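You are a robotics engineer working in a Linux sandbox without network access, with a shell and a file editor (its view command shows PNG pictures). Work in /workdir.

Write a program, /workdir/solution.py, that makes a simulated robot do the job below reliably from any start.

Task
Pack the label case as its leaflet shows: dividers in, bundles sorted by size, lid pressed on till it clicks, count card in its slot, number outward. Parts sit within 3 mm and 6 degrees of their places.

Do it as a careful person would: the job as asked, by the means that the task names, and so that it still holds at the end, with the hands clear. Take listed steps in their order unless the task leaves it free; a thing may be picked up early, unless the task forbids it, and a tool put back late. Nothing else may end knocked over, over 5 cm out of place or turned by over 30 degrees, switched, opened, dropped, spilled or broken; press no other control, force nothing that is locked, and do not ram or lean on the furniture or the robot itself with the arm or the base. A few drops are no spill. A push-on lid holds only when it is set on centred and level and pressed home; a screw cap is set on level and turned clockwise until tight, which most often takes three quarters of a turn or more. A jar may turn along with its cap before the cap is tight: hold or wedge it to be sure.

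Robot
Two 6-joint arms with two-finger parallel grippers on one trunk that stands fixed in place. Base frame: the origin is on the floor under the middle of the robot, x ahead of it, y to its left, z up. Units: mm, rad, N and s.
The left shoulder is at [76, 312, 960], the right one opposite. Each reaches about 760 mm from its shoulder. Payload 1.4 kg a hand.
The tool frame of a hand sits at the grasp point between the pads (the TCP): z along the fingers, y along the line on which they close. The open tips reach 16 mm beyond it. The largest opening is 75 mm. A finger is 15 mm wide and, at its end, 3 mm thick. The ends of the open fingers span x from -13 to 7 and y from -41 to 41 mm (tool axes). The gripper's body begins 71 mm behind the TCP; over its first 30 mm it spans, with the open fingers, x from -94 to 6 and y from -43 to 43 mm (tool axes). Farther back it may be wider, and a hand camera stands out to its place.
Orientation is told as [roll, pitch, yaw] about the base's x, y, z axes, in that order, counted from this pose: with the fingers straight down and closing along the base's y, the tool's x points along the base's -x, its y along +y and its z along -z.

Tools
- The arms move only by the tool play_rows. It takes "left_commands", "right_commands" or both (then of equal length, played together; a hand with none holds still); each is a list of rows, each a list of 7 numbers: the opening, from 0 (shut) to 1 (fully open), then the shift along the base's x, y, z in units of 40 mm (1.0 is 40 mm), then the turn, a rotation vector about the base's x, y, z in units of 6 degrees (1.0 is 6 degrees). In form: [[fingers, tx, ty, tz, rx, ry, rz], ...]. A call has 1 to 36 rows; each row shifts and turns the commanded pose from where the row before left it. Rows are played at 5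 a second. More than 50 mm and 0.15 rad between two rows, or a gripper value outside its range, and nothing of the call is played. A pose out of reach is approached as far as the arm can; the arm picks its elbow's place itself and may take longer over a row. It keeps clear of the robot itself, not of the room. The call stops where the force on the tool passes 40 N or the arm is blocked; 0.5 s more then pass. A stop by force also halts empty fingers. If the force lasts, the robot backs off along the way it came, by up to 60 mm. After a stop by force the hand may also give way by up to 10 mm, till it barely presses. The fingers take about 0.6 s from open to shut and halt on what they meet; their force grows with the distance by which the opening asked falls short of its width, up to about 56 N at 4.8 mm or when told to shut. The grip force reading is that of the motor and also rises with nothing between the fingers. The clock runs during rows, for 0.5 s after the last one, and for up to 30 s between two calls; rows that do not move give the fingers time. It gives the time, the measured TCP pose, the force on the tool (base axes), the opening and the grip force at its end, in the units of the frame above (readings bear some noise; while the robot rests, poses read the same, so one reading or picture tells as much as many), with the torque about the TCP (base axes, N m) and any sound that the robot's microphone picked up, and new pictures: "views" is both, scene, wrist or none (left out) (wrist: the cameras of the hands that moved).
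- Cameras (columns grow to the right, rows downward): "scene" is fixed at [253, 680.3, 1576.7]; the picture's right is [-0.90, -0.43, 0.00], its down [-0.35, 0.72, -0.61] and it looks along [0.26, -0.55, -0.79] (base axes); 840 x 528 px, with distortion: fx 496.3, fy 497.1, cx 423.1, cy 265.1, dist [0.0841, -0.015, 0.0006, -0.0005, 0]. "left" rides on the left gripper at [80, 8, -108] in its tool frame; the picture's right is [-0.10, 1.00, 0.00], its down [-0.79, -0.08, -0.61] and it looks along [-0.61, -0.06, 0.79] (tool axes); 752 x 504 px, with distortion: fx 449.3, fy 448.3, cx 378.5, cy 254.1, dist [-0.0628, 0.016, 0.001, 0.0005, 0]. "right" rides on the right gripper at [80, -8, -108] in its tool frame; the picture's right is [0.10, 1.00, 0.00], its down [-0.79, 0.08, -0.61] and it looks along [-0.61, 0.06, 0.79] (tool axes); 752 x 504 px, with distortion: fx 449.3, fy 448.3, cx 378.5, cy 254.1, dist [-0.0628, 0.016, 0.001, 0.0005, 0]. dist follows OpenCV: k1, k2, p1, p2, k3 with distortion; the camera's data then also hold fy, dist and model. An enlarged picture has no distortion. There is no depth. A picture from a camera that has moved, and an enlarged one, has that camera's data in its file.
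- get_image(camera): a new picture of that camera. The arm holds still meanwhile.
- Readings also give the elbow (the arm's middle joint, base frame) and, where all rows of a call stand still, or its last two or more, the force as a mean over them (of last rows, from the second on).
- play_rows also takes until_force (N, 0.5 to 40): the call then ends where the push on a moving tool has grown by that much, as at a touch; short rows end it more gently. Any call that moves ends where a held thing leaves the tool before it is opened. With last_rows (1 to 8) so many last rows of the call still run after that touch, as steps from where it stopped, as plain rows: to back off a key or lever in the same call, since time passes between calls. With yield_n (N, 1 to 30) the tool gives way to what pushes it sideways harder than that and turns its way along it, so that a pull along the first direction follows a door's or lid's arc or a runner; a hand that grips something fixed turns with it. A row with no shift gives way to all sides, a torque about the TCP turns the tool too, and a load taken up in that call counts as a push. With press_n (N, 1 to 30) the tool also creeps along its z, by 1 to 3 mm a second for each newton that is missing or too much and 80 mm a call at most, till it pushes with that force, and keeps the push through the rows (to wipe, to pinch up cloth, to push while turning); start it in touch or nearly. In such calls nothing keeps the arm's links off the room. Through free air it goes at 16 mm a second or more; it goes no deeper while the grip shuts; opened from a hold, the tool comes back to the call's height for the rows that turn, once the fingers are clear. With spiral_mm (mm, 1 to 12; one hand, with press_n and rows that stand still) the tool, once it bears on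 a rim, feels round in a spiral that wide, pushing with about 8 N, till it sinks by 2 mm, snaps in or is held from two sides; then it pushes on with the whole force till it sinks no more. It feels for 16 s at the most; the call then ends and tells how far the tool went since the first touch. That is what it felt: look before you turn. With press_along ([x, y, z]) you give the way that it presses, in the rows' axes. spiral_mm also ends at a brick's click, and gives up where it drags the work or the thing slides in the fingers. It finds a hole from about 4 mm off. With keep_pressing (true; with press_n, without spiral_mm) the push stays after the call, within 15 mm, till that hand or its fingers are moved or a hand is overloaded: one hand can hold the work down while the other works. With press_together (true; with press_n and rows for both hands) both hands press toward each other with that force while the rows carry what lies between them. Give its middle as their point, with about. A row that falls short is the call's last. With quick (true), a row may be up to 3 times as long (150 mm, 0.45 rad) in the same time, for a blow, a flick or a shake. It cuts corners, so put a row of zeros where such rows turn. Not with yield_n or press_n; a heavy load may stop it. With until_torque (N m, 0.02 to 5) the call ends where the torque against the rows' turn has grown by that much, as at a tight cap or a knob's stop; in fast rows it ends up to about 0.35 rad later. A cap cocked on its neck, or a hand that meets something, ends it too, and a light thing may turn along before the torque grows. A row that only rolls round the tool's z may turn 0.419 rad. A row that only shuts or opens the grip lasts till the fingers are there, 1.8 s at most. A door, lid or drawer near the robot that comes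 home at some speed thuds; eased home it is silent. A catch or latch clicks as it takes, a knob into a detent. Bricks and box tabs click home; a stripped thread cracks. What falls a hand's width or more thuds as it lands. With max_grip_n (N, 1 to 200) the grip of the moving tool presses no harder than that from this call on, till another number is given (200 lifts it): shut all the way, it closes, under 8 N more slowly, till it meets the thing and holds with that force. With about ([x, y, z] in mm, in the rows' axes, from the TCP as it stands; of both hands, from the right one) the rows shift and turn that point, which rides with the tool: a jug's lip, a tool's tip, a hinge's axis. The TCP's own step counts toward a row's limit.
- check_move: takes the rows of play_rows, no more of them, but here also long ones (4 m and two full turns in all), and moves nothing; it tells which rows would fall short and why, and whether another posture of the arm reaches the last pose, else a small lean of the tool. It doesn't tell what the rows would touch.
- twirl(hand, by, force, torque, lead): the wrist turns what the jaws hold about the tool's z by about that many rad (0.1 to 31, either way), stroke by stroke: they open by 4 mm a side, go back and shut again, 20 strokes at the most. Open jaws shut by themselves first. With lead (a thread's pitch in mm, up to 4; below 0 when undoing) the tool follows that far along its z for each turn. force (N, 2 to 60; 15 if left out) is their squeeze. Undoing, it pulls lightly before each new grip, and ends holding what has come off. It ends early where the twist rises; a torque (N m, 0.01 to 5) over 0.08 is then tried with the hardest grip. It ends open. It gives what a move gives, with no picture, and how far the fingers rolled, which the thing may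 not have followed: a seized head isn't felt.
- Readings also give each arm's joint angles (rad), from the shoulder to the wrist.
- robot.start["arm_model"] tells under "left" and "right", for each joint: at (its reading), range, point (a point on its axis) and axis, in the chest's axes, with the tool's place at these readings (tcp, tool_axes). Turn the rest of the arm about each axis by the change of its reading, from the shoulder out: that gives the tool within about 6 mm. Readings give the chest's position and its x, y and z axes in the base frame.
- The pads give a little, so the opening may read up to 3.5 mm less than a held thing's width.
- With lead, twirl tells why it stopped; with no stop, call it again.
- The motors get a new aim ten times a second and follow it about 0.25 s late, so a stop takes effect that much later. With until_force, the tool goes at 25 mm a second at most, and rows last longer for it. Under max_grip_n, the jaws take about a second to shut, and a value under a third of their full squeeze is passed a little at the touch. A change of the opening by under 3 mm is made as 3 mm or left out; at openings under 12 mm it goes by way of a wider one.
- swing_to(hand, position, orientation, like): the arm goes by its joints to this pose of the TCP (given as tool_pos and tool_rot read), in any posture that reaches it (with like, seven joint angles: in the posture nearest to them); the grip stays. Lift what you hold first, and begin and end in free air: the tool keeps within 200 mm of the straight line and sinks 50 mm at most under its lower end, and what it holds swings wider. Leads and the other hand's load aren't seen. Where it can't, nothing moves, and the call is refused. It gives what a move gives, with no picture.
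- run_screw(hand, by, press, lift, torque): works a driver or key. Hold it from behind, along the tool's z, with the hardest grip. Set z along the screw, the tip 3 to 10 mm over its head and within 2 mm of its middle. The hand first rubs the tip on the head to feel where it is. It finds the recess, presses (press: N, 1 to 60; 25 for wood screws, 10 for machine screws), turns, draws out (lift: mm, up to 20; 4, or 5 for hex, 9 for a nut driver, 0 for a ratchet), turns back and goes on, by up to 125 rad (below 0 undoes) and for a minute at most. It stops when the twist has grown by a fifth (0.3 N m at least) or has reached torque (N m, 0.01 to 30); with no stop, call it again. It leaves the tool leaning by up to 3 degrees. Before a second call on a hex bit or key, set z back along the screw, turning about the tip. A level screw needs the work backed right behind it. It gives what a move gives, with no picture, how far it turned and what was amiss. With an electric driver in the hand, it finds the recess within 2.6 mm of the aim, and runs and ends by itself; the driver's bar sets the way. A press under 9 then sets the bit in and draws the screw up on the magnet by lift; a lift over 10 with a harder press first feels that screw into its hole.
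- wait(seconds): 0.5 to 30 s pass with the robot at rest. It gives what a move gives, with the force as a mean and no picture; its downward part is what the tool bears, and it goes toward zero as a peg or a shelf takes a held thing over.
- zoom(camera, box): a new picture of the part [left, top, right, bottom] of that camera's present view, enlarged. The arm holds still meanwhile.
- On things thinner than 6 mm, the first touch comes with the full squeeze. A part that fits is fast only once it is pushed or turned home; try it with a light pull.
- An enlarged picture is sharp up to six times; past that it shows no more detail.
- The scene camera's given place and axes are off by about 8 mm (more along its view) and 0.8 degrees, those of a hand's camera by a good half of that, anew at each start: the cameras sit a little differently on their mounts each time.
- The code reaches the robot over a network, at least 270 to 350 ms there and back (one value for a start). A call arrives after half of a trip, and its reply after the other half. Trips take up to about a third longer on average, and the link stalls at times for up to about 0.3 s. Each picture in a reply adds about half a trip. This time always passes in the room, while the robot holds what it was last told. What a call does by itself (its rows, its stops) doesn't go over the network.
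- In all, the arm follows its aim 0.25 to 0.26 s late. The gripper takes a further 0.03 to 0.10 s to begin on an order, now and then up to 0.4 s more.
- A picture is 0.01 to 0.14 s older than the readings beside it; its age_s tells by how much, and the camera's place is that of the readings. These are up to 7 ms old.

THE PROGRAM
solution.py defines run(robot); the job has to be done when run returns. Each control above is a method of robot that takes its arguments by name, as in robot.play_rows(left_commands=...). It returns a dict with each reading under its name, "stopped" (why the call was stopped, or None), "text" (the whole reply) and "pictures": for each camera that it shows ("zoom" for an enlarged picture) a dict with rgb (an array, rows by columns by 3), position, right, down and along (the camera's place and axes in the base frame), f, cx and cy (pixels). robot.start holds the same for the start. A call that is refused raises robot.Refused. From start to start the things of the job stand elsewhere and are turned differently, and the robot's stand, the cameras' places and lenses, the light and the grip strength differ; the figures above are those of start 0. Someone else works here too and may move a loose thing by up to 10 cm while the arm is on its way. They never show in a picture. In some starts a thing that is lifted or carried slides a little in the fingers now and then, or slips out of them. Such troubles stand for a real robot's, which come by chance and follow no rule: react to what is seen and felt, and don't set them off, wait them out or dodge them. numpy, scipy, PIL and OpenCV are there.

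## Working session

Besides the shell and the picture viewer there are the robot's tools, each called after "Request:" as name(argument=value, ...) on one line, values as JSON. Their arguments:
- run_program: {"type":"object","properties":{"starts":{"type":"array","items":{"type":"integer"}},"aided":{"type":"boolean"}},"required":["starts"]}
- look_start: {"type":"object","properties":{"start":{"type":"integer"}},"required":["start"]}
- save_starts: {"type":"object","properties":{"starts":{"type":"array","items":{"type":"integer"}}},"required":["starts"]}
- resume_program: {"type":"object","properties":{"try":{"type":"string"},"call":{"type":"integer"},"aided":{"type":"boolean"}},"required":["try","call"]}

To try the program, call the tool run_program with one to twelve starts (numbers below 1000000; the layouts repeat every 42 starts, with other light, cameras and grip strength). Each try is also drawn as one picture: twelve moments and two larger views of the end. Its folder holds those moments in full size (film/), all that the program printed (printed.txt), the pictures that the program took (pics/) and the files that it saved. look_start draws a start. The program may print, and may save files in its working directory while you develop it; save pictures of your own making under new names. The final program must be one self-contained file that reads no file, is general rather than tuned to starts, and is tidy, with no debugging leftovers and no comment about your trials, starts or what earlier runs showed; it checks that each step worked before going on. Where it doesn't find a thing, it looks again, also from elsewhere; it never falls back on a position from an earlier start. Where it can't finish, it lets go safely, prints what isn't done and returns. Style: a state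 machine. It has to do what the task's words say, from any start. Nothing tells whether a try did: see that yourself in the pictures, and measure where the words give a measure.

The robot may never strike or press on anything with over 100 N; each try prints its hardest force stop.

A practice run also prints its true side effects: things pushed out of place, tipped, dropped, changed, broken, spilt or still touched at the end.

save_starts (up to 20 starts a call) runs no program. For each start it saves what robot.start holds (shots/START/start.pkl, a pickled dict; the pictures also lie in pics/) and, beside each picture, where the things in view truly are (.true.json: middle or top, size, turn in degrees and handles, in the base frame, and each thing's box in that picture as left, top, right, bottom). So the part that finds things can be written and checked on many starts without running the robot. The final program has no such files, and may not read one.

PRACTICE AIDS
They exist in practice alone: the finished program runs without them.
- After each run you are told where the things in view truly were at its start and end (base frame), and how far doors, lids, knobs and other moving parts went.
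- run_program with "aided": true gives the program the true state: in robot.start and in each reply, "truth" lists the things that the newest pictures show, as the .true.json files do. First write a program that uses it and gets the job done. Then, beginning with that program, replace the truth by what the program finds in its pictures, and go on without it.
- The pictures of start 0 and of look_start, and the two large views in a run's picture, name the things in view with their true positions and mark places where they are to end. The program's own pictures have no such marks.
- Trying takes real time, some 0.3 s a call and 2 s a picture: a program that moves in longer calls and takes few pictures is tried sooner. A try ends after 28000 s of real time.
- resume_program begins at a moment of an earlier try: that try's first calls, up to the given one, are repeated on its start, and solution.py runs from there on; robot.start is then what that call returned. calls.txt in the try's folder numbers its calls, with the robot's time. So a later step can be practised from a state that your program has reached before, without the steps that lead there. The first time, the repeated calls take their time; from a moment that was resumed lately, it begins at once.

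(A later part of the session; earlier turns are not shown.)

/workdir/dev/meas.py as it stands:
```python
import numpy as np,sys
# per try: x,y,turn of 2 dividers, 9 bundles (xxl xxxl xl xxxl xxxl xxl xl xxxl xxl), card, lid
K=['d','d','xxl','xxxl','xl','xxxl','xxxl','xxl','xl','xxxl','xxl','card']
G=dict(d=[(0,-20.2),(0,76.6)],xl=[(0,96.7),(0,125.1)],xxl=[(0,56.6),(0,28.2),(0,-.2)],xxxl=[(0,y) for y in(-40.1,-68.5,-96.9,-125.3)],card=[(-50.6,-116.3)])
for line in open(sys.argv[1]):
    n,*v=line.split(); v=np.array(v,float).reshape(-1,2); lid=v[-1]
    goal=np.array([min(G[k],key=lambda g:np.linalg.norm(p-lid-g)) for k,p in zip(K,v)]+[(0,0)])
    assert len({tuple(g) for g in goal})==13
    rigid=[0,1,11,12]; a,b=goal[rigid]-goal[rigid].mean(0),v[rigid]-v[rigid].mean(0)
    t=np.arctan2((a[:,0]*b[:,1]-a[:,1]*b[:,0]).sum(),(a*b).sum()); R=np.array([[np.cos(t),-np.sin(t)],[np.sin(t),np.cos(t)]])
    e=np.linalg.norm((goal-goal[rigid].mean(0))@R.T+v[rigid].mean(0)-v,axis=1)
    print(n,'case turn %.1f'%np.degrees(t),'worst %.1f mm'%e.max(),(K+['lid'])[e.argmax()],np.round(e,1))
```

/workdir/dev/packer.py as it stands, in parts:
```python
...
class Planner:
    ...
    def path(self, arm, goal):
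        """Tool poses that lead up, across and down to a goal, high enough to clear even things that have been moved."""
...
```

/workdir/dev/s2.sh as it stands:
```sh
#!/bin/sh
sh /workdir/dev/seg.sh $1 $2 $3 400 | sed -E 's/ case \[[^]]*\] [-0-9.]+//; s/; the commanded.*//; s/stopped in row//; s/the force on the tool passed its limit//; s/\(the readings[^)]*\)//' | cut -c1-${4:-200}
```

Request:
run_program(starts=[77431,74644,75964,15659,9690,27490,37392,17839,12142,36902,21887,28232], aided=false)

```text
start 77431: the program ran to its end; ended at 833 s after 512 calls; force stops 0; side effects: none; picture: runs/043_start77431/film.png
truly, at the start (base frame, mm): divider middle [650.0, 195.0, 753.0], turned 0.0 degrees; divider middle [595.0, 195.0, 753.0], turned 0.0 degrees; xxl label bundle middle [350.0, 215.0, 746.0], turned 163.0 degrees; xxxl label bundle middle [402.0, 125.0, 752.0], turned -83.0 degrees; xl label bundle middle [408.0, 55.0, 752.0], turned -85.0 degrees; xxxl label bundle middle [389.0, -21.0, 752.0], turned 138.0 degrees; xxxl label bundle middle [422.0, -150.0, 752.0], turned 70.0 degrees; xxl label bundle middle [372.0, -234.0, 752.0], turned 158.0 degrees; xl label bundle middle [467.0, -393.0, 744.0], turned 100.0 degrees; xxxl label bundle middle [480.0, -276.0, 752.0], turned 109.0 degrees; xxl label bundle middle [579.0, -301.0, 752.0], turned -70.0 degrees; count card middle [540.0, 195.0, 760.0], turned -90.0 degrees; case lid middle [500.0, -50.0, 764.0], turned -90.0 degrees; l label bundle middle [408.0, -85.0, 752.0], turned -94.0 degrees; green work board middle [535.0, -50.0, 740.0], turned -90.0 degrees; spare label bundle middle [435.0, -428.0, 742.0], turned -84.0 degrees
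truly, at the end (base frame, mm): divider middle [625.0, 29.0, 757.0], turned -90.0 degrees; divider middle [625.0, -67.0, 757.0], turned 90.0 degrees; xxl label bundle middle [623.0, 10.0, 756.0], turned 90.0 degrees; xxxl label bundle middle [624.0, -144.0, 756.0], turned -90.0 degrees; xl label bundle middle [623.0, 49.0, 756.0], turned -90.0 degrees; xxxl label bundle middle [624.0, -116.0, 756.0], turned 90.0 degrees; xxxl label bundle middle [623.0, -173.0, 756.0], turned 90.0 degrees; xxl label bundle middle [623.0, -18.0, 756.0], turned 90.0 degrees; xl label bundle middle [623.0, 78.0, 756.0], turned 90.0 degrees; xxxl label bundle middle [623.0, -87.0, 756.0], turned 90.0 degrees; xxl label bundle middle [625.0, -47.0, 756.0], turned -90.0 degrees; count card middle [573.0, -164.0, 764.0], turned -90.0 degrees; case lid middle [624.0, -47.0, 773.0], turned -90.0 degrees; spare label bundle middle [435.0, -428.0, 742.0], turned -84.0 degrees; small square tray middle [470.0, -540.0, 741.0], turned -90.0 degrees; thread reel middle [515.0, -430.0, 757.0], turned 90.0 degrees
The case is packed.

start 74644: the program ran to its end; ended at 696 s after 411 calls; force stops 0; side effects: none; picture: runs/043_start74644/film.png
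truly, at the start (base frame, mm): divider middle [550.0, 195.0, 753.0], turned 0.0 degrees; divider middle [495.0, 195.0, 753.0], turned 0.0 degrees; xxl label bundle middle [293.0, 218.0, 752.0], turned 129.0 degrees; xxxl label bundle middle [360.0, 139.0, 752.0], turned -125.0 degrees; xl label bundle middle [259.0, 33.0, 749.0], turned -84.0 degrees; xxxl label bundle middle [302.0, -15.0, 752.0], turned -95.0 degrees; xxxl label bundle middle [322.0, -142.0, 752.0], turned -158.0 degrees; xxl label bundle middle [297.0, -263.0, 752.0], turned -106.0 degrees; xl label bundle middle [306.0, -320.0, 752.0], turned -9.0 degrees; xxxl label bundle middle [405.0, -285.0, 752.0], turned -85.0 degrees; xxl label bundle middle [494.0, -316.0, 752.0], turned 78.0 degrees; count card middle [440.0, 195.0, 760.0], turned -90.0 degrees; case lid middle [400.0, -50.0, 764.0], turned -90.0 degrees; l label bundle middle [308.0, -85.0, 752.0], turned -94.0 degrees; square mast middle [547.0, 610.0, 840.0], turned -90.0 degrees; green work board middle [435.0, -50.0, 740.0], turned -90.0 degrees
truly, at the end (base frame, mm): divider middle [528.0, 27.0, 757.0], turned 90.0 degrees; divider middle [528.0, -70.0, 757.0], turned 90.0 degrees; xxl label bundle middle [527.0, -21.0, 756.0], turned 90.0 degrees; xxxl label bundle middle [527.0, -174.0, 756.0], turned 90.0 degrees; xl label bundle middle [526.0, 76.0, 756.0], turned 90.0 degrees; xxxl label bundle middle [527.0, -117.0, 756.0], turned -90.0 degrees; xxxl label bundle middle [527.0, -89.0, 756.0], turned 90.0 degrees; xxl label bundle middle [527.0, -49.0, 756.0], turned -90.0 degrees; xl label bundle middle [527.0, 47.0, 756.0], turned 90.0 degrees; xxxl label bundle middle [527.0, -146.0, 756.0], turned -90.0 degrees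; xxl label bundle middle [528.0, 7.0, 756.0], turned 90.0 degrees; count card middle [476.0, -166.0, 764.0], turned -90.0 degrees; case lid middle [527.0, -49.0, 773.0], turned -90.0 degrees; small square tray middle [370.0, -540.0, 741.0], turned -90.0 degrees; spare label bundle middle [335.0, -428.0, 742.0], turned -84.0 degrees; thread reel middle [415.0, -430.0, 757.0], turned 90.0 degrees
The case is packed.

start 75964: the program ran to its end; ended at 739 s after 443 calls; force stops 0; side effects: none; picture: runs/043_start75964/film.png
truly, at the start (base frame, mm): divider middle [600.0, 295.0, 753.0], turned 0.0 degrees; divider middle [545.0, 295.0, 753.0], turned 0.0 degrees; xxl label bundle middle [378.0, 332.0, 752.0], turned -64.0 degrees; xxxl label bundle middle [390.0, 177.0, 752.0], turned 9.0 degrees; xl label bundle middle [335.0, 159.0, 752.0], turned 72.0 degrees; xxxl label bundle middle [372.0, 93.0, 752.0], turned 72.0 degrees; xxxl label bundle middle [352.0, -55.0, 752.0], turned -83.0 degrees; xxl label bundle middle [339.0, -138.0, 752.0], turned 120.0 degrees; xl label bundle middle [405.0, -267.0, 752.0], turned -71.0 degrees; xxxl label bundle middle [476.0, -210.0, 752.0], turned -74.0 degrees; xxl label bundle middle [582.0, -240.0, 752.0], turned 146.0 degrees; count card middle [490.0, 295.0, 760.0], turned -90.0 degrees; case lid middle [450.0, 50.0, 764.0], turned -90.0 degrees; l label bundle middle [358.0, 15.0, 752.0], turned -94.0 degrees; green work board middle [485.0, 50.0, 740.0], turned -90.0 degrees; spare label bundle middle [385.0, -328.0, 742.0], turned -84.0 degrees
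truly, at the end (base frame, mm): divider middle [576.0, 128.0, 757.0], turned -90.0 degrees; divider middle [575.0, 31.0, 757.0], turned -90.0 degrees; xxl label bundle middle [577.0, 108.0, 756.0], turned -90.0 degrees; xxxl label bundle middle [575.0, -74.0, 756.0], turned -90.0 degrees; xl label bundle middle [576.0, 148.0, 756.0], turned 90.0 degrees; xxxl label bundle middle [575.0, -45.0, 756.0], turned 90.0 degrees; xxxl label bundle middle [577.0, 12.0, 756.0], turned -90.0 degrees; xxl label bundle middle [576.0, 80.0, 756.0], turned 90.0 degrees; xl label bundle middle [575.0, 177.0, 756.0], turned -90.0 degrees; xxxl label bundle middle [575.0, -17.0, 756.0], turned -90.0 degrees; xxl label bundle middle [576.0, 51.0, 756.0], turned -90.0 degrees; count card middle [527.0, -66.0, 764.0], turned -90.0 degrees; case lid middle [576.0, 51.0, 773.0], turned -90.0 degrees; small square tray middle [420.0, -440.0, 741.0], turned -90.0 degrees; spare label bundle middle [385.0, -328.0, 742.0], turned -84.0 degrees; thread reel middle [465.0, -330.0, 757.0], turned 90.0 degrees
The case is packed.

start 15659: the program ran to its end; ended at 766 s after 474 calls; force stops 0; side effects: none; picture: runs/043_start15659/film.png
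truly, at the start (base frame, mm): divider middle [650.0, 145.0, 753.0], turned 0.0 degrees; divider middle [595.0, 145.0, 753.0], turned 0.0 degrees; xxl label bundle middle [378.0, 142.0, 752.0], turned -42.0 degrees; xxxl label bundle middle [372.0, 55.0, 752.0], turned 68.0 degrees; xl label bundle middle [384.0, -20.0, 752.0], turned -111.0 degrees; xxxl label bundle middle [424.0, -80.0, 752.0], turned 2.0 degrees; xxxl label bundle middle [397.0, -193.0, 752.0], turned -53.0 degrees; xxl label bundle middle [429.0, -264.0, 752.0], turned -146.0 degrees; xl label bundle middle [380.0, -385.0, 752.0], turned 173.0 degrees; xxxl label bundle middle [461.0, -340.0, 752.0], turned -173.0 degrees; xxl label bundle middle [598.0, -368.0, 752.0], turned 142.0 degrees; count card middle [540.0, 145.0, 760.0], turned -90.0 degrees; case lid middle [500.0, -100.0, 764.0], turned -90.0 degrees; l label bundle middle [408.0, -135.0, 752.0], turned -94.0 degrees; green work board middle [535.0, -100.0, 740.0], turned -90.0 degrees; square mast middle [647.0, 560.0, 840.0], turned -90.0 degrees
truly, at the end (base frame, mm): divider middle [627.0, -22.0, 757.0], turned 90.0 degrees; divider middle [628.0, -118.0, 757.0], turned 90.0 degrees; xxl label bundle middle [627.0, -41.0, 756.0], turned -90.0 degrees; xxxl label bundle middle [628.0, -138.0, 756.0], turned 90.0 degrees; xl label bundle middle [628.0, -2.0, 756.0], turned -89.0 degrees; xxxl label bundle middle [628.0, -223.0, 756.0], turned -90.0 degrees; xxxl label bundle middle [628.0, -195.0, 756.0], turned -90.0 degrees; xxl label bundle middle [627.0, -98.0, 756.0], turned -90.0 degrees; xl label bundle middle [627.0, 27.0, 756.0], turned -90.0 degrees; xxxl label bundle middle [627.0, -166.0, 756.0], turned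 -90.0 degrees; xxl label bundle middle [627.0, -69.0, 756.0], turned 90.0 degrees; count card middle [578.0, -215.0, 764.0], turned -90.0 degrees; case lid middle [628.0, -98.0, 773.0], turned -90.0 degrees; spare label bundle middle [435.0, -478.0, 742.0], turned -84.0 degrees; small square tray middle [470.0, -590.0, 741.0], turned -90.0 degrees; thread reel middle [515.0, -480.0, 757.0], turned 90.0 degrees
The case is packed.

start 9690: the program ran to its end; ended at 770 s after 470 calls; force stops 0; side effects: none; picture: runs/043_start9690/film.png
truly, at the start (base frame, mm): divider middle [650.0, 145.0, 753.0], turned 0.0 degrees; divider middle [595.0, 145.0, 753.0], turned 0.0 degrees; xxl label bundle middle [473.0, 155.0, 752.0], turned -31.0 degrees; xxxl label bundle middle [377.0, 73.0, 752.0], turned 143.0 degrees; xl label bundle middle [408.0, 5.0, 752.0], turned -85.0 degrees; xxxl label bundle middle [359.0, -51.0, 749.0], turned 118.0 degrees; xxxl label bundle middle [413.0, -212.0, 752.0], turned -53.0 degrees; xxl label bundle middle [455.0, -288.0, 752.0], turned 162.0 degrees; xl label bundle middle [451.0, -397.0, 752.0], turned 178.0 degrees; xxxl label bundle middle [528.0, -305.0, 752.0], turned 92.0 degrees; xxl label bundle middle [626.0, -364.0, 752.0], turned 156.0 degrees; count card middle [540.0, 145.0, 760.0], turned -90.0 degrees; case lid middle [500.0, -100.0, 764.0], turned -90.0 degrees; l label bundle middle [408.0, -135.0, 752.0], turned -94.0 degrees; square mast middle [647.0, 560.0, 840.0], turned -90.0 degrees; mast block middle [647.0, 560.0, 750.0], turned -90.0 degrees
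truly, at the end (base frame, mm): divider middle [622.0, -21.0, 757.0], turned 90.0 degrees; divider middle [622.0, -117.0, 757.0], turned 90.0 degrees; xxl label bundle middle [622.0, -40.0, 756.0], turned -90.0 degrees; xxxl label bundle middle [622.0, -136.0, 756.0], turned 90.0 degrees; xl label bundle middle [621.0, -1.0, 756.0], turned -90.0 degrees; xxxl label bundle middle [622.0, -221.0, 756.0], turned 90.0 degrees; xxxl label bundle middle [621.0, -193.0, 756.0], turned -90.0 degrees; xxl label bundle middle [621.0, -68.0, 756.0], turned 90.0 degrees; xl label bundle middle [621.0, 29.0, 756.0], turned -90.0 degrees; xxxl label bundle middle [622.0, -165.0, 756.0], turned 90.0 degrees; xxl label bundle middle [622.0, -97.0, 756.0], turned 91.0 degrees; count card middle [572.0, -214.0, 764.0], turned -90.0 degrees; case lid middle [622.0, -97.0, 773.0], turned -90.0 degrees; spare label bundle middle [435.0, -478.0, 742.0], turned -84.0 degrees; small square tray middle [470.0, -590.0, 741.0], turned -90.0 degrees; thread reel middle [515.0, -480.0, 757.0], turned 90.0 degrees
The case is packed.

start 27490: the program ran to its end; ended at 641 s after 372 calls; force stops 0; side effects: none; picture: runs/043_start27490/film.png
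truly, at the start (base frame, mm): divider middle [500.0, 295.0, 753.0], turned 0.0 degrees; divider middle [445.0, 295.0, 753.0], turned 0.0 degrees; xxl label bundle middle [305.0, 358.0, 752.0], turned 37.0 degrees; xxxl label bundle middle [252.0, 225.0, 752.0], turned -83.0 degrees; xl label bundle middle [236.0, 167.0, 752.0], turned 119.0 degrees; xxxl label bundle middle [233.0, 85.0, 752.0], turned -153.0 degrees; xxxl label bundle middle [286.0, -52.0, 752.0], turned 176.0 degrees; xxl label bundle middle [227.0, -132.0, 752.0], turned 125.0 degrees; xl label bundle middle [283.0, -243.0, 752.0], turned -38.0 degrees; xxxl label bundle middle [355.0, -162.0, 752.0], turned 123.0 degrees; xxl label bundle middle [446.0, -224.0, 752.0], turned 52.0 degrees; count card middle [390.0, 295.0, 760.0], turned -90.0 degrees; case lid middle [350.0, 50.0, 764.0], turned -90.0 degrees; l label bundle middle [258.0, 15.0, 752.0], turned -94.0 degrees; green work board middle [385.0, 50.0, 740.0], turned -90.0 degrees; label case middle [463.0, 50.0, 748.0], turned -90.0 degrees
truly, at the end (base frame, mm): divider middle [477.0, 127.0, 757.0], turned -90.0 degrees; divider middle [477.0, 30.0, 757.0], turned -90.0 degrees; xxl label bundle middle [478.0, 78.0, 756.0], turned 90.0 degrees; xxxl label bundle middle [476.0, -75.0, 756.0], turned -90.0 degrees; xl label bundle middle [477.0, 146.0, 756.0], turned 90.0 degrees; xxxl label bundle middle [476.0, -47.0, 756.0], turned 90.0 degrees; xxxl label bundle middle [477.0, 10.0, 756.0], turned -90.0 degrees; xxl label bundle middle [476.0, 107.0, 756.0], turned 90.0 degrees; xl label bundle middle [477.0, 175.0, 756.0], turned 90.0 degrees; xxxl label bundle middle [477.0, -18.0, 756.0], turned 90.0 degrees; xxl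 label bundle middle [478.0, 50.0, 756.0], turned 90.0 degrees; count card middle [426.0, -67.0, 764.0], turned -90.0 degrees; case lid middle [477.0, 50.0, 773.0], turned -90.0 degrees; small square tray middle [320.0, -440.0, 741.0], turned -90.0 degrees; thread reel middle [365.0, -330.0, 757.0], turned 90.0 degrees; spare label bundle middle [285.0, -328.0, 742.0], turned -84.0 degrees
The case is packed.

start 37392: the program ran to its end; ended at 1052 s after 629 calls; force stops 0; side effects: none; picture: runs/043_start37392/film.png
truly, at the start (base frame, mm): divider middle [700.0, 295.0, 753.0], turned 0.0 degrees; divider middle [645.0, 295.0, 753.0], turned 0.0 degrees; xxl label bundle middle [438.0, 330.0, 752.0], turned -44.0 degrees; xxxl label bundle middle [482.0, 222.0, 752.0], turned -77.0 degrees; xl label bundle middle [422.0, 157.0, 752.0], turned 127.0 degrees; xxxl label bundle middle [452.0, 85.0, 752.0], turned -95.0 degrees; xxxl label bundle middle [414.0, -54.0, 751.0], turned -68.0 degrees; xxl label bundle middle [395.0, -106.0, 744.0], turned -26.0 degrees; xl label bundle middle [434.0, -182.0, 752.0], turned -118.0 degrees; xxxl label bundle middle [536.0, -208.0, 752.0], turned 2.0 degrees; xxl label bundle middle [626.0, -183.0, 752.0], turned 146.0 degrees; count card middle [590.0, 295.0, 760.0], turned -90.0 degrees; case lid middle [558.0, 97.0, 764.0], turned 92.0 degrees; l label bundle middle [458.0, 15.0, 752.0], turned -94.0 degrees; spare label bundle middle [485.0, -328.0, 742.0], turned -84.0 degrees; small square tray middle [520.0, -440.0, 741.0], turned -90.0 degrees
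truly, at the end (base frame, mm): divider middle [670.0, 126.0, 757.0], turned 90.0 degrees; divider middle [669.0, 29.0, 757.0], turned -90.0 degrees; xxl label bundle middle [670.0, 105.0, 756.0], turned -90.0 degrees; xxxl label bundle middle [669.0, 10.0, 756.0], turned -90.0 degrees; xl label bundle middle [669.0, 145.0, 756.0], turned 90.0 degrees; xxxl label bundle middle [670.0, -18.0, 756.0], turned -90.0 degrees; xxxl label bundle middle [670.0, -75.0, 756.0], turned -90.0 degrees; xxl label bundle middle [670.0, 49.0, 756.0], turned -90.0 degrees; xl label bundle middle [669.0, 174.0, 756.0], turned -90.0 degrees; xxxl label bundle middle [670.0, -46.0, 756.0], turned 90.0 degrees; xxl label bundle middle [669.0, 77.0, 756.0], turned 90.0 degrees; count card middle [619.0, -67.0, 764.0], turned -90.0 degrees; case lid middle [669.0, 49.0, 773.0], turned 90.0 degrees; small square tray middle [520.0, -440.0, 741.0], turned -90.0 degrees; spare label bundle middle [485.0, -328.0, 742.0], turned -84.0 degrees; thread reel middle [565.0, -330.0, 757.0], turned 90.0 degrees
The case is packed.

start 17839: the program ran to its end; ended at 791 s after 462 calls; force stops 0; side effects: none; picture: runs/043_start17839/film.png
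truly, at the start (base frame, mm): divider middle [600.0, 295.0, 753.0], turned 0.0 degrees; divider middle [545.0, 295.0, 753.0], turned 0.0 degrees; xxl label bundle middle [421.0, 366.0, 752.0], turned -115.0 degrees; xxxl label bundle middle [420.0, 274.0, 752.0], turned -31.0 degrees; xl label bundle middle [323.0, 142.0, 752.0], turned 158.0 degrees; xxxl label bundle middle [307.0, 82.0, 748.0], turned -83.0 degrees; xxxl label bundle middle [352.0, -55.0, 752.0], turned -83.0 degrees; xxl label bundle middle [370.0, -125.0, 752.0], turned 116.0 degrees; xl label bundle middle [323.0, -211.0, 752.0], turned 142.0 degrees; xxxl label bundle middle [464.0, -145.0, 752.0], turned 156.0 degrees; xxl label bundle middle [525.0, -167.0, 752.0], turned -2.0 degrees; count card middle [490.0, 295.0, 760.0], turned -90.0 degrees; case lid middle [450.0, 50.0, 764.0], turned -90.0 degrees; l label bundle middle [358.0, 15.0, 752.0], turned -94.0 degrees; green work board middle [485.0, 50.0, 740.0], turned -90.0 degrees; spare label bundle middle [385.0, -328.0, 742.0], turned -84.0 degrees
truly, at the end (base frame, mm): divider middle [576.0, 129.0, 757.0], turned -91.0 degrees; divider middle [573.0, 33.0, 757.0], turned -91.0 degrees; xxl label bundle middle [575.0, 110.0, 756.0], turned -91.0 degrees; xxxl label bundle middle [572.0, -43.0, 756.0], turned -91.0 degrees; xl label bundle middle [576.0, 150.0, 756.0], turned 89.0 degrees; xxxl label bundle middle [571.0, -73.0, 756.0], turned -91.0 degrees; xxxl label bundle middle [574.0, 13.0, 756.0], turned -90.0 degrees; xxl label bundle middle [574.0, 81.0, 756.0], turned 89.0 degrees; xl label bundle middle [577.0, 178.0, 756.0], turned -91.0 degrees; xxxl label bundle middle [572.0, -15.0, 756.0], turned 89.0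 degrees; xxl label bundle middle [574.0, 52.0, 756.0], turned -90.0 degrees; count card middle [522.0, -63.0, 764.0], turned -91.0 degrees; case lid middle [574.0, 53.0, 773.0], turned -91.0 degrees; small square tray middle [420.0, -440.0, 741.0], turned -90.0 degrees; spare label bundle middle [385.0, -328.0, 742.0], turned -84.0 degrees; thread reel middle [465.0, -330.0, 757.0], turned 90.0 degrees
The case is packed.

start 12142: the program ran to its end; ended at 616 s after 389 calls; force stops 0; side effects: none; picture: runs/043_start12142/film.png
truly, at the start (base frame, mm): divider middle [550.0, 295.0, 753.0], turned 0.0 degrees; divider middle [495.0, 295.0, 753.0], turned 0.0 degrees; xxl label bundle middle [325.0, 348.0, 752.0], turned 28.0 degrees; xxxl label bundle middle [376.0, 244.0, 752.0], turned -70.0 degrees; xl label bundle middle [274.0, 140.0, 752.0], turned -168.0 degrees; xxxl label bundle middle [314.0, 70.0, 752.0], turned 173.0 degrees; xxxl label bundle middle [314.0, -63.0, 752.0], turned 155.0 degrees; xxl label bundle middle [283.0, -151.0, 752.0], turned -131.0 degrees; xl label bundle middle [351.0, -194.0, 752.0], turned -177.0 degrees; xxxl label bundle middle [405.0, -185.0, 752.0], turned -85.0 degrees; xxl label bundle middle [465.0, -180.0, 752.0], turned -90.0 degrees; count card middle [440.0, 295.0, 760.0], turned -90.0 degrees; case lid middle [400.0, 50.0, 764.0], turned -90.0 degrees; l label bundle middle [308.0, 15.0, 752.0], turned -94.0 degrees; green work board middle [435.0, 50.0, 740.0], turned -90.0 degrees; spare label bundle middle [335.0, -328.0, 742.0], turned -84.0 degrees
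truly, at the end (base frame, mm): divider middle [527.0, 127.0, 757.0], turned -90.0 degrees; divider middle [527.0, 30.0, 757.0], turned 90.0 degrees; xxl label bundle middle [528.0, 79.0, 756.0], turned -90.0 degrees; xxxl label bundle middle [527.0, -76.0, 756.0], turned -90.0 degrees; xl label bundle middle [528.0, 146.0, 756.0], turned -90.0 degrees; xxxl label bundle middle [527.0, -18.0, 756.0], turned 90.0 degrees; xxxl label bundle middle [528.0, 10.0, 756.0], turned -90.0 degrees; xxl label bundle middle [527.0, 107.0, 756.0], turned -90.0 degrees; xl label bundle middle [527.0, 176.0, 756.0], turned -90.0 degrees; xxxl label bundle middle [527.0, -47.0, 756.0], turned -90.0 degrees; xxl label bundle middle [528.0, 51.0, 756.0], turned -90.0 degrees; count card middle [477.0, -66.0, 764.0], turned -90.0 degrees; case lid middle [528.0, 50.0, 773.0], turned -90.0 degrees; small square tray middle [370.0, -440.0, 741.0], turned -90.0 degrees; spare label bundle middle [335.0, -328.0, 742.0], turned -84.0 degrees; thread reel middle [415.0, -330.0, 757.0], turned 90.0 degrees
The case is packed.

start 36902: the program ran to its end; ended at 632 s after 385 calls; force stops 0; side effects: none; picture: runs/043_start36902/film.png
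truly, at the start (base frame, mm): divider middle [550.0, 245.0, 753.0], turned 0.0 degrees; divider middle [495.0, 245.0, 753.0], turned 0.0 degrees; xxl label bundle middle [349.0, 240.0, 752.0], turned 107.0 degrees; xxxl label bundle middle [302.0, 175.0, 752.0], turned -83.0 degrees; xl label bundle middle [308.0, 105.0, 752.0], turned -85.0 degrees; xxxl label bundle middle [302.0, 35.0, 752.0], turned -95.0 degrees; xxxl label bundle middle [278.0, -115.0, 752.0], turned 58.0 degrees; xxl label bundle middle [308.0, -175.0, 752.0], turned -99.0 degrees; xl label bundle middle [358.0, -317.0, 752.0], turned 120.0 degrees; xxxl label bundle middle [458.0, -199.0, 752.0], turned 35.0 degrees; xxl label bundle middle [502.0, -270.0, 752.0], turned -124.0 degrees; count card middle [440.0, 245.0, 760.0], turned -90.0 degrees; case lid middle [400.0, 0.0, 764.0], turned -90.0 degrees; l label bundle middle [308.0, -35.0, 752.0], turned -94.0 degrees; green work board middle [435.0, 0.0, 740.0], turned -90.0 degrees; label case middle [513.0, 0.0, 748.0], turned -90.0 degrees
truly, at the end (base frame, mm): divider middle [527.0, 76.0, 757.0], turned -90.0 degrees; divider middle [528.0, -21.0, 757.0], turned 90.0 degrees; xxl label bundle middle [526.0, 57.0, 756.0], turned 90.0 degrees; xxxl label bundle middle [527.0, -126.0, 756.0], turned -90.0 degrees; xl label bundle middle [527.0, 96.0, 756.0], turned -91.0 degrees; xxxl label bundle middle [526.0, -69.0, 756.0], turned -90.0 degrees; xxxl label bundle middle [526.0, -97.0, 756.0], turned 90.0 degrees; xxl label bundle middle [528.0, 28.0, 756.0], turned -89.0 degrees; xl label bundle middle [528.0, 125.0, 756.0], turned 90.0 degrees; xxxl label bundle middle [527.0, -41.0, 756.0], turned 90.0 degrees; xxl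 label bundle middle [528.0, -1.0, 756.0], turned -90.0 degrees; count card middle [475.0, -116.0, 764.0], turned -90.0 degrees; case lid middle [527.0, -1.0, 773.0], turned -90.0 degrees; small square tray middle [370.0, -490.0, 741.0], turned -90.0 degrees; spare label bundle middle [335.0, -378.0, 742.0], turned -84.0 degrees; thread reel middle [415.0, -380.0, 757.0], turned 90.0 degrees
The case is packed.

start 21887: the program ran to its end; ended at 779 s after 494 calls; force stops 0; side effects: none; picture: runs/043_start21887/film.png
truly, at the start (base frame, mm): divider middle [700.0, 345.0, 753.0], turned 0.0 degrees; divider middle [645.0, 345.0, 753.0], turned 0.0 degrees; xxl label bundle middle [446.0, 384.0, 752.0], turned -52.0 degrees; xxxl label bundle middle [442.0, 262.0, 752.0], turned 94.0 degrees; xl label bundle middle [458.0, 205.0, 752.0], turned -85.0 degrees; xxxl label bundle middle [444.0, 142.0, 752.0], turned -177.0 degrees; xxxl label bundle middle [452.0, -5.0, 752.0], turned -83.0 degrees; xxl label bundle middle [428.0, -92.0, 752.0], turned 102.0 degrees; xl label bundle middle [480.0, -206.0, 752.0], turned -122.0 degrees; xxxl label bundle middle [510.0, -119.0, 752.0], turned 120.0 degrees; xxl label bundle middle [643.0, -141.0, 752.0], turned 92.0 degrees; count card middle [590.0, 345.0, 760.0], turned -90.0 degrees; case lid middle [550.0, 100.0, 764.0], turned -90.0 degrees; small square tray middle [520.0, -390.0, 741.0], turned -90.0 degrees; spare label bundle middle [485.0, -278.0, 742.0], turned -84.0 degrees; l label bundle middle [458.0, 65.0, 752.0], turned -94.0 degrees
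truly, at the end (base frame, mm): divider middle [668.0, 184.0, 757.0], turned -89.0 degrees; divider middle [670.0, 87.0, 757.0], turned -89.0 degrees; xxl label bundle middle [670.0, 135.0, 756.0], turned -89.0 degrees; xxxl label bundle middle [671.0, 67.0, 756.0], turned 91.0 degrees; xl label bundle middle [668.0, 204.0, 756.0], turned -89.0 degrees; xxxl label bundle middle [670.0, 39.0, 756.0], turned -89.0 degrees; xxxl label bundle middle [671.0, 11.0, 756.0], turned -89.0 degrees; xxl label bundle middle [667.0, 164.0, 756.0], turned 91.0 degrees; xl label bundle middle [666.0, 233.0, 756.0], turned -89.0 degrees; xxxl label bundle middle [671.0, -17.0, 756.0], turned 91.0 degrees; xxl label bundle middle [668.0, 107.0, 756.0], turned 91.0 degrees; count card middle [621.0, -10.0, 764.0], turned -89.0 degrees; case lid middle [669.0, 108.0, 773.0], turned -89.0 degrees; small square tray middle [520.0, -390.0, 741.0], turned -90.0 degrees; spare label bundle middle [485.0, -278.0, 742.0], turned -84.0 degrees; thread reel middle [565.0, -280.0, 757.0], turned 90.0 degrees
The case is packed.

start 28232: the program ran to its end; ended at 734 s after 437 calls; force stops 0; side effects: none; picture: runs/043_start28232/film.png
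truly, at the start (base frame, mm): divider middle [650.0, 295.0, 753.0], turned 0.0 degrees; divider middle [595.0, 295.0, 753.0], turned 0.0 degrees; xxl label bundle middle [477.0, 318.0, 752.0], turned 57.0 degrees; xxxl label bundle middle [459.0, 235.0, 752.0], turned -51.0 degrees; xl label bundle middle [401.0, 179.0, 752.0], turned 11.0 degrees; xxxl label bundle middle [372.0, 90.0, 752.0], turned 166.0 degrees; xxxl label bundle middle [402.0, -55.0, 752.0], turned -83.0 degrees; xxl label bundle middle [405.0, -108.0, 752.0], turned 75.0 degrees; xl label bundle middle [425.0, -243.0, 752.0], turned -28.0 degrees; xxxl label bundle middle [497.0, -161.0, 752.0], turned 90.0 degrees; xxl label bundle middle [628.0, -230.0, 752.0], turned 77.0 degrees; count card middle [540.0, 295.0, 760.0], turned -90.0 degrees; case lid middle [500.0, 50.0, 764.0], turned -90.0 degrees; l label bundle middle [408.0, 15.0, 752.0], turned -94.0 degrees; spare label bundle middle [435.0, -328.0, 742.0], turned -84.0 degrees; green work board middle [535.0, 50.0, 740.0], turned -90.0 degrees
truly, at the end (base frame, mm): divider middle [626.0, 125.0, 757.0], turned 90.0 degrees; divider middle [626.0, 28.0, 757.0], turned -90.0 degrees; xxl label bundle middle [626.0, 105.0, 756.0], turned 90.0 degrees; xxxl label bundle middle [626.0, -77.0, 756.0], turned -90.0 degrees; xl label bundle middle [626.0, 145.0, 756.0], turned 90.0 degrees; xxxl label bundle middle [624.0, -20.0, 756.0], turned 90.0 degrees; xxxl label bundle middle [625.0, 9.0, 756.0], turned -91.0 degrees; xxl label bundle middle [625.0, 77.0, 756.0], turned 90.0 degrees; xl label bundle middle [627.0, 173.0, 756.0], turned -90.0 degrees; xxxl label bundle middle [625.0, -48.0, 756.0], turned 89.0 degrees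; xxl label bundle middle [627.0, 48.0, 756.0], turned 89.0 degrees; count card middle [575.0, -68.0, 764.0], turned -90.0 degrees; case lid middle [626.0, 48.0, 773.0], turned -90.0 degrees; small square tray middle [470.0, -440.0, 741.0], turned -90.0 degrees; spare label bundle middle [435.0, -328.0, 742.0], turned -84.0 degrees; thread reel middle [515.0, -330.0, 757.0], turned 90.0 degrees
The case is packed.
```

```bash
cd /workdir/dev; cat > e043.txt <<'E'
77431 625 29 625 -67 623 10 624 -144 623 49 624 -116 623 -173 623 -18 623 78 623 -87 625 -47 573 -164 624 -47
74644 528 27 528 -70 527 -21 527 -174 526 76 527 -117 527 -89 527 -49 527 47 527 -146 528 7 476 -166 527 -49
75964 576 128 575 31 577 108 575 -74 576 148 575 -45 577 12 576 80 575 177 575 -17 576 51 527 -66 576 51
15659 627 -22 628 -118 627 -41 628 -138 628 -2 628 -223 628 -195 627 -98 627 27 627 -166 627 -69 578 -215 628 -98
9690 622 -21 622 -117 622 -40 622 -136 621 -1 622 -221 621 -193 621 -68 621 29 622 -165 622 -97 572 -214 622 -97
27490 477 127 477 30 478 78 476 -75 477 146 476 -47 477 10 476 107 477 175 477 -18 478 50 426 -67 477 50
37392 670 126 669 29 670 105 669 10 669 145 670 -18 670 -75 670 49 669 174 670 -46 669 77 619 -67 669 49
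17839 576 129 573 33 575 110 572 -43 576 150 571 -73 574 13 574 81 577 178 572 -15 574 52 522 -63 574 53
12142 527 127 527 30 528 79 527 -76 528 146 527 -18 528 10 527 107 527 176 527 -47 528 51 477 -66 528 50
36902 527 76 528 -21 526 57 527 -126 527 96 526 -69 526 -97 528 28 528 125 527 -41 528 -1 475 -116 527 -1
21887 668 184 670 87 670 135 671 67 668 204 670 39 671 11 667 164 666 233 671 -17 668 107 621 -10 669 108
28232 626 125 626 28 626 105 626 -77 626 145 624 -20 625 9 625 77 627 173 625 -48 627 48 575 -68 626 48
E
python meas.py e043.txt | cut -c1-50; ls ../runs/043_start9690; head -5 ../runs/043_start9690/calls.txt | cut -c1-250; cat ../runs/043_*/calls.txt | sed -E 's/[-0-9.]+/N/g' | cut -c1-140 | sort | uniq -c | sort -rn | head -30
```

```text
77431 case turn -0.3 worst 2.1 mm xl [0.3 0.8 1.9 
74644 case turn -0.3 worst 2.2 mm xl [0.1 0.7 0.8 
75964 case turn 0.5 worst 2.2 mm xxxl [0.8 1.2 1.5
15659 case turn 0.5 worst 1.5 mm xxxl [0.4 0.4 0.6
9690 case turn 0.2 worst 1.9 mm xxxl [0.4 0.5 0.6 
27490 case turn -0.0 worst 1.1 mm xxl [0.4 0.3 1.1
37392 case turn -0.1 worst 1.8 mm xxxl [0.5 0.4 0.
17839 case turn -1.0 worst 1.2 mm xxxl [0.7 0.9 0.
12142 case turn 0.1 worst 1.3 mm xl [0.3 0.4 0.9 1
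36902 case turn -0.5 worst 1.8 mm xxl [0.7 1.2 1.8
21887 case turn 1.1 worst 1.4 mm xxl [0.2 0.4 1.4 
28232 case turn -0.1 worst 1.8 mm xxxl [0.2 0.1 0.
calls.txt
film
film.png
pics
printed.txt
solution.py
1 2.7 s play_rows
2 6.1 s play_rows
3 6.4 s get_image
4 11.6 s play_rows
5 11.9 s get_image
   3773 N N s play_rows
   1701 N N s get_image
      4 N N s wait
```

```bash
cd /workdir/dev; python - <<'E'
import glob,os,cv2,numpy as np
ims=[]
for d in sorted(glob.glob('/workdir/runs/043_*')):
    f=sorted(glob.glob(d+'/pics/*.png'),key=lambda f:int(os.path.basename(f).split('_')[0]))[-1]
    im=cv2.resize(cv2.imread(f)[:330,60:700],(512,264),interpolation=cv2.INTER_AREA); cv2.putText(im,d.split('start')[1],(5,20),0,.7,(255,255,255),2); ims.append(im)
cv2.imwrite('/workdir/pics/ends_043.png',np.vstack([np.hstack(ims[i:i+3]) for i in range(0,12,3)]))
E
```

```text
(no output)
```

View /workdir/pics/ends_043.png

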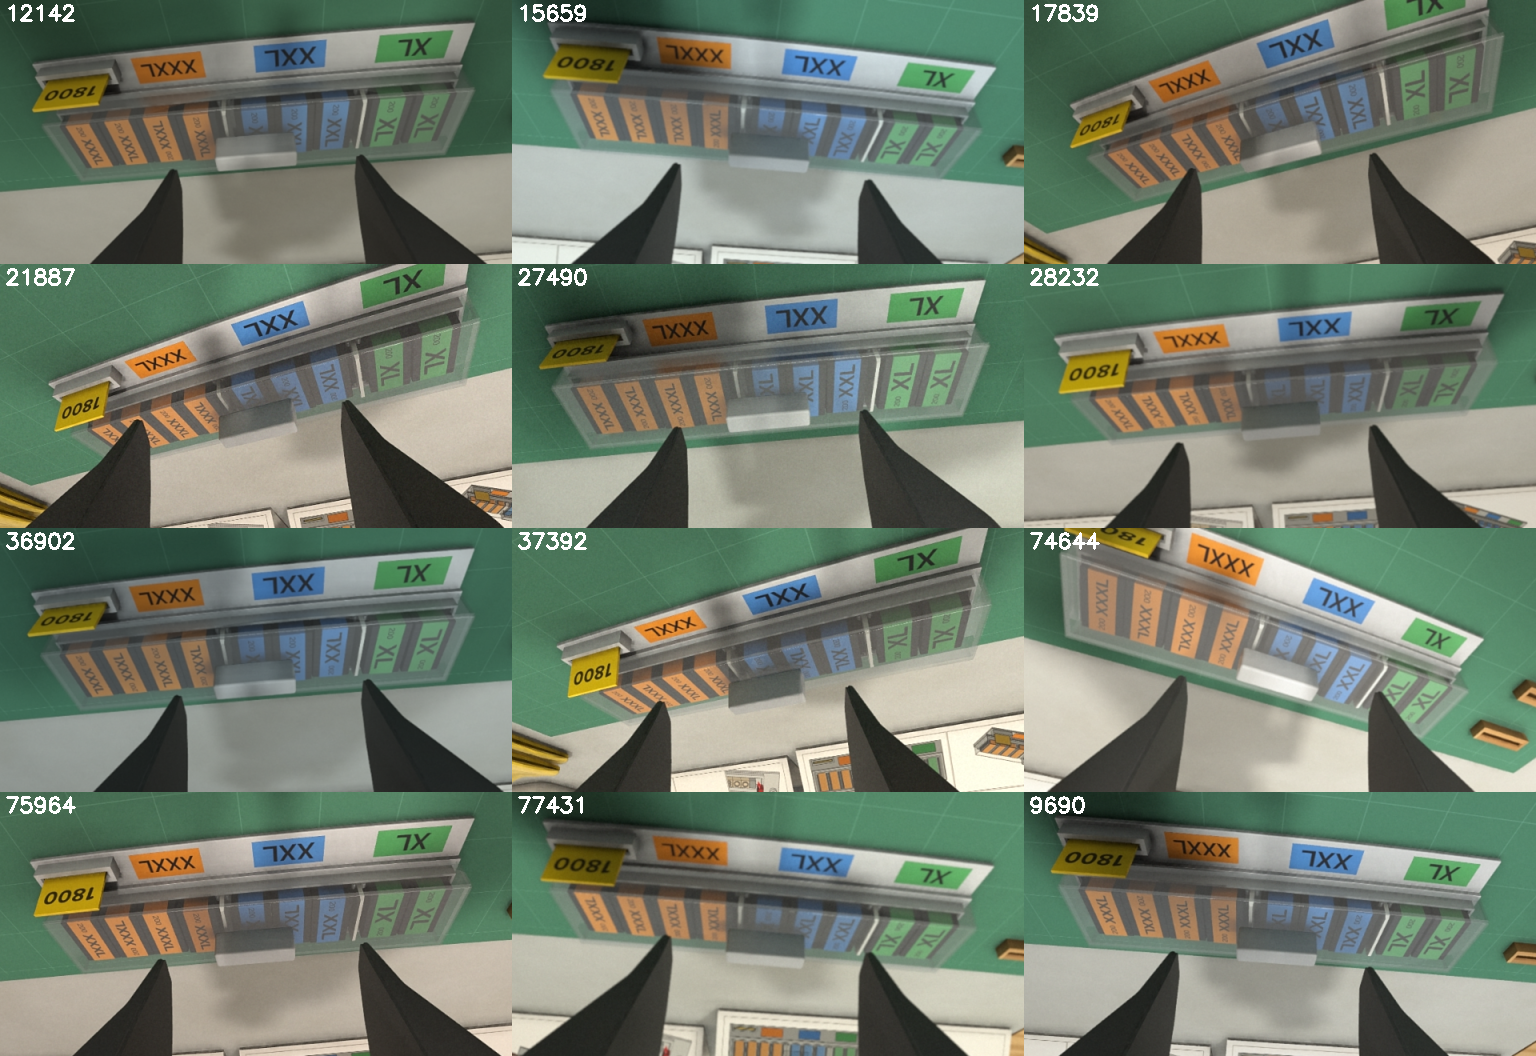

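```bash
cd /workdir; cmp solution.py runs/043_start9690/solution.py && echo "tested file = delivered file"; cat runs/041_start571/calls.txt | sed -E 's/[-0-9.]+/N/g' | sort | uniq -c; grep -H STOP runs/04[12]_*/out.txt | sed -E 's/:.*STOP/ STOP/' | cut -c1-200
```

```text
tested file = delivered file
    157 N N s get_image
    357 N N s play_rows
      1 N N s wait
runs/041_start571/out.txt STOP stopped in row 5 (left hand): the held thing left the tool; the commanded pose is now the measured one EXTRA {'stopped in row 5 (left hand)': 'the held thing left the to
runs/041_start587/out.txt STOP stopped in row 6 (right hand): the held thing left the tool; the commanded pose is now the measured one EXTRA {'stopped in row 6 (right hand)': 'the held thing left the 
runs/042_start649/out.txt STOP stopped in row 4 (right hand): the force on the tool changed by as much as was asked; the commanded pose now lies on the row's line, as far along as the tool got EXTRA {
runs/042_start667/out.txt STOP stopped in row 5 (right hand): the held thing left the tool; the commanded pose is now the measured one EXTRA {'stopped in row 5 (right hand)': 'the held thing left the 
```

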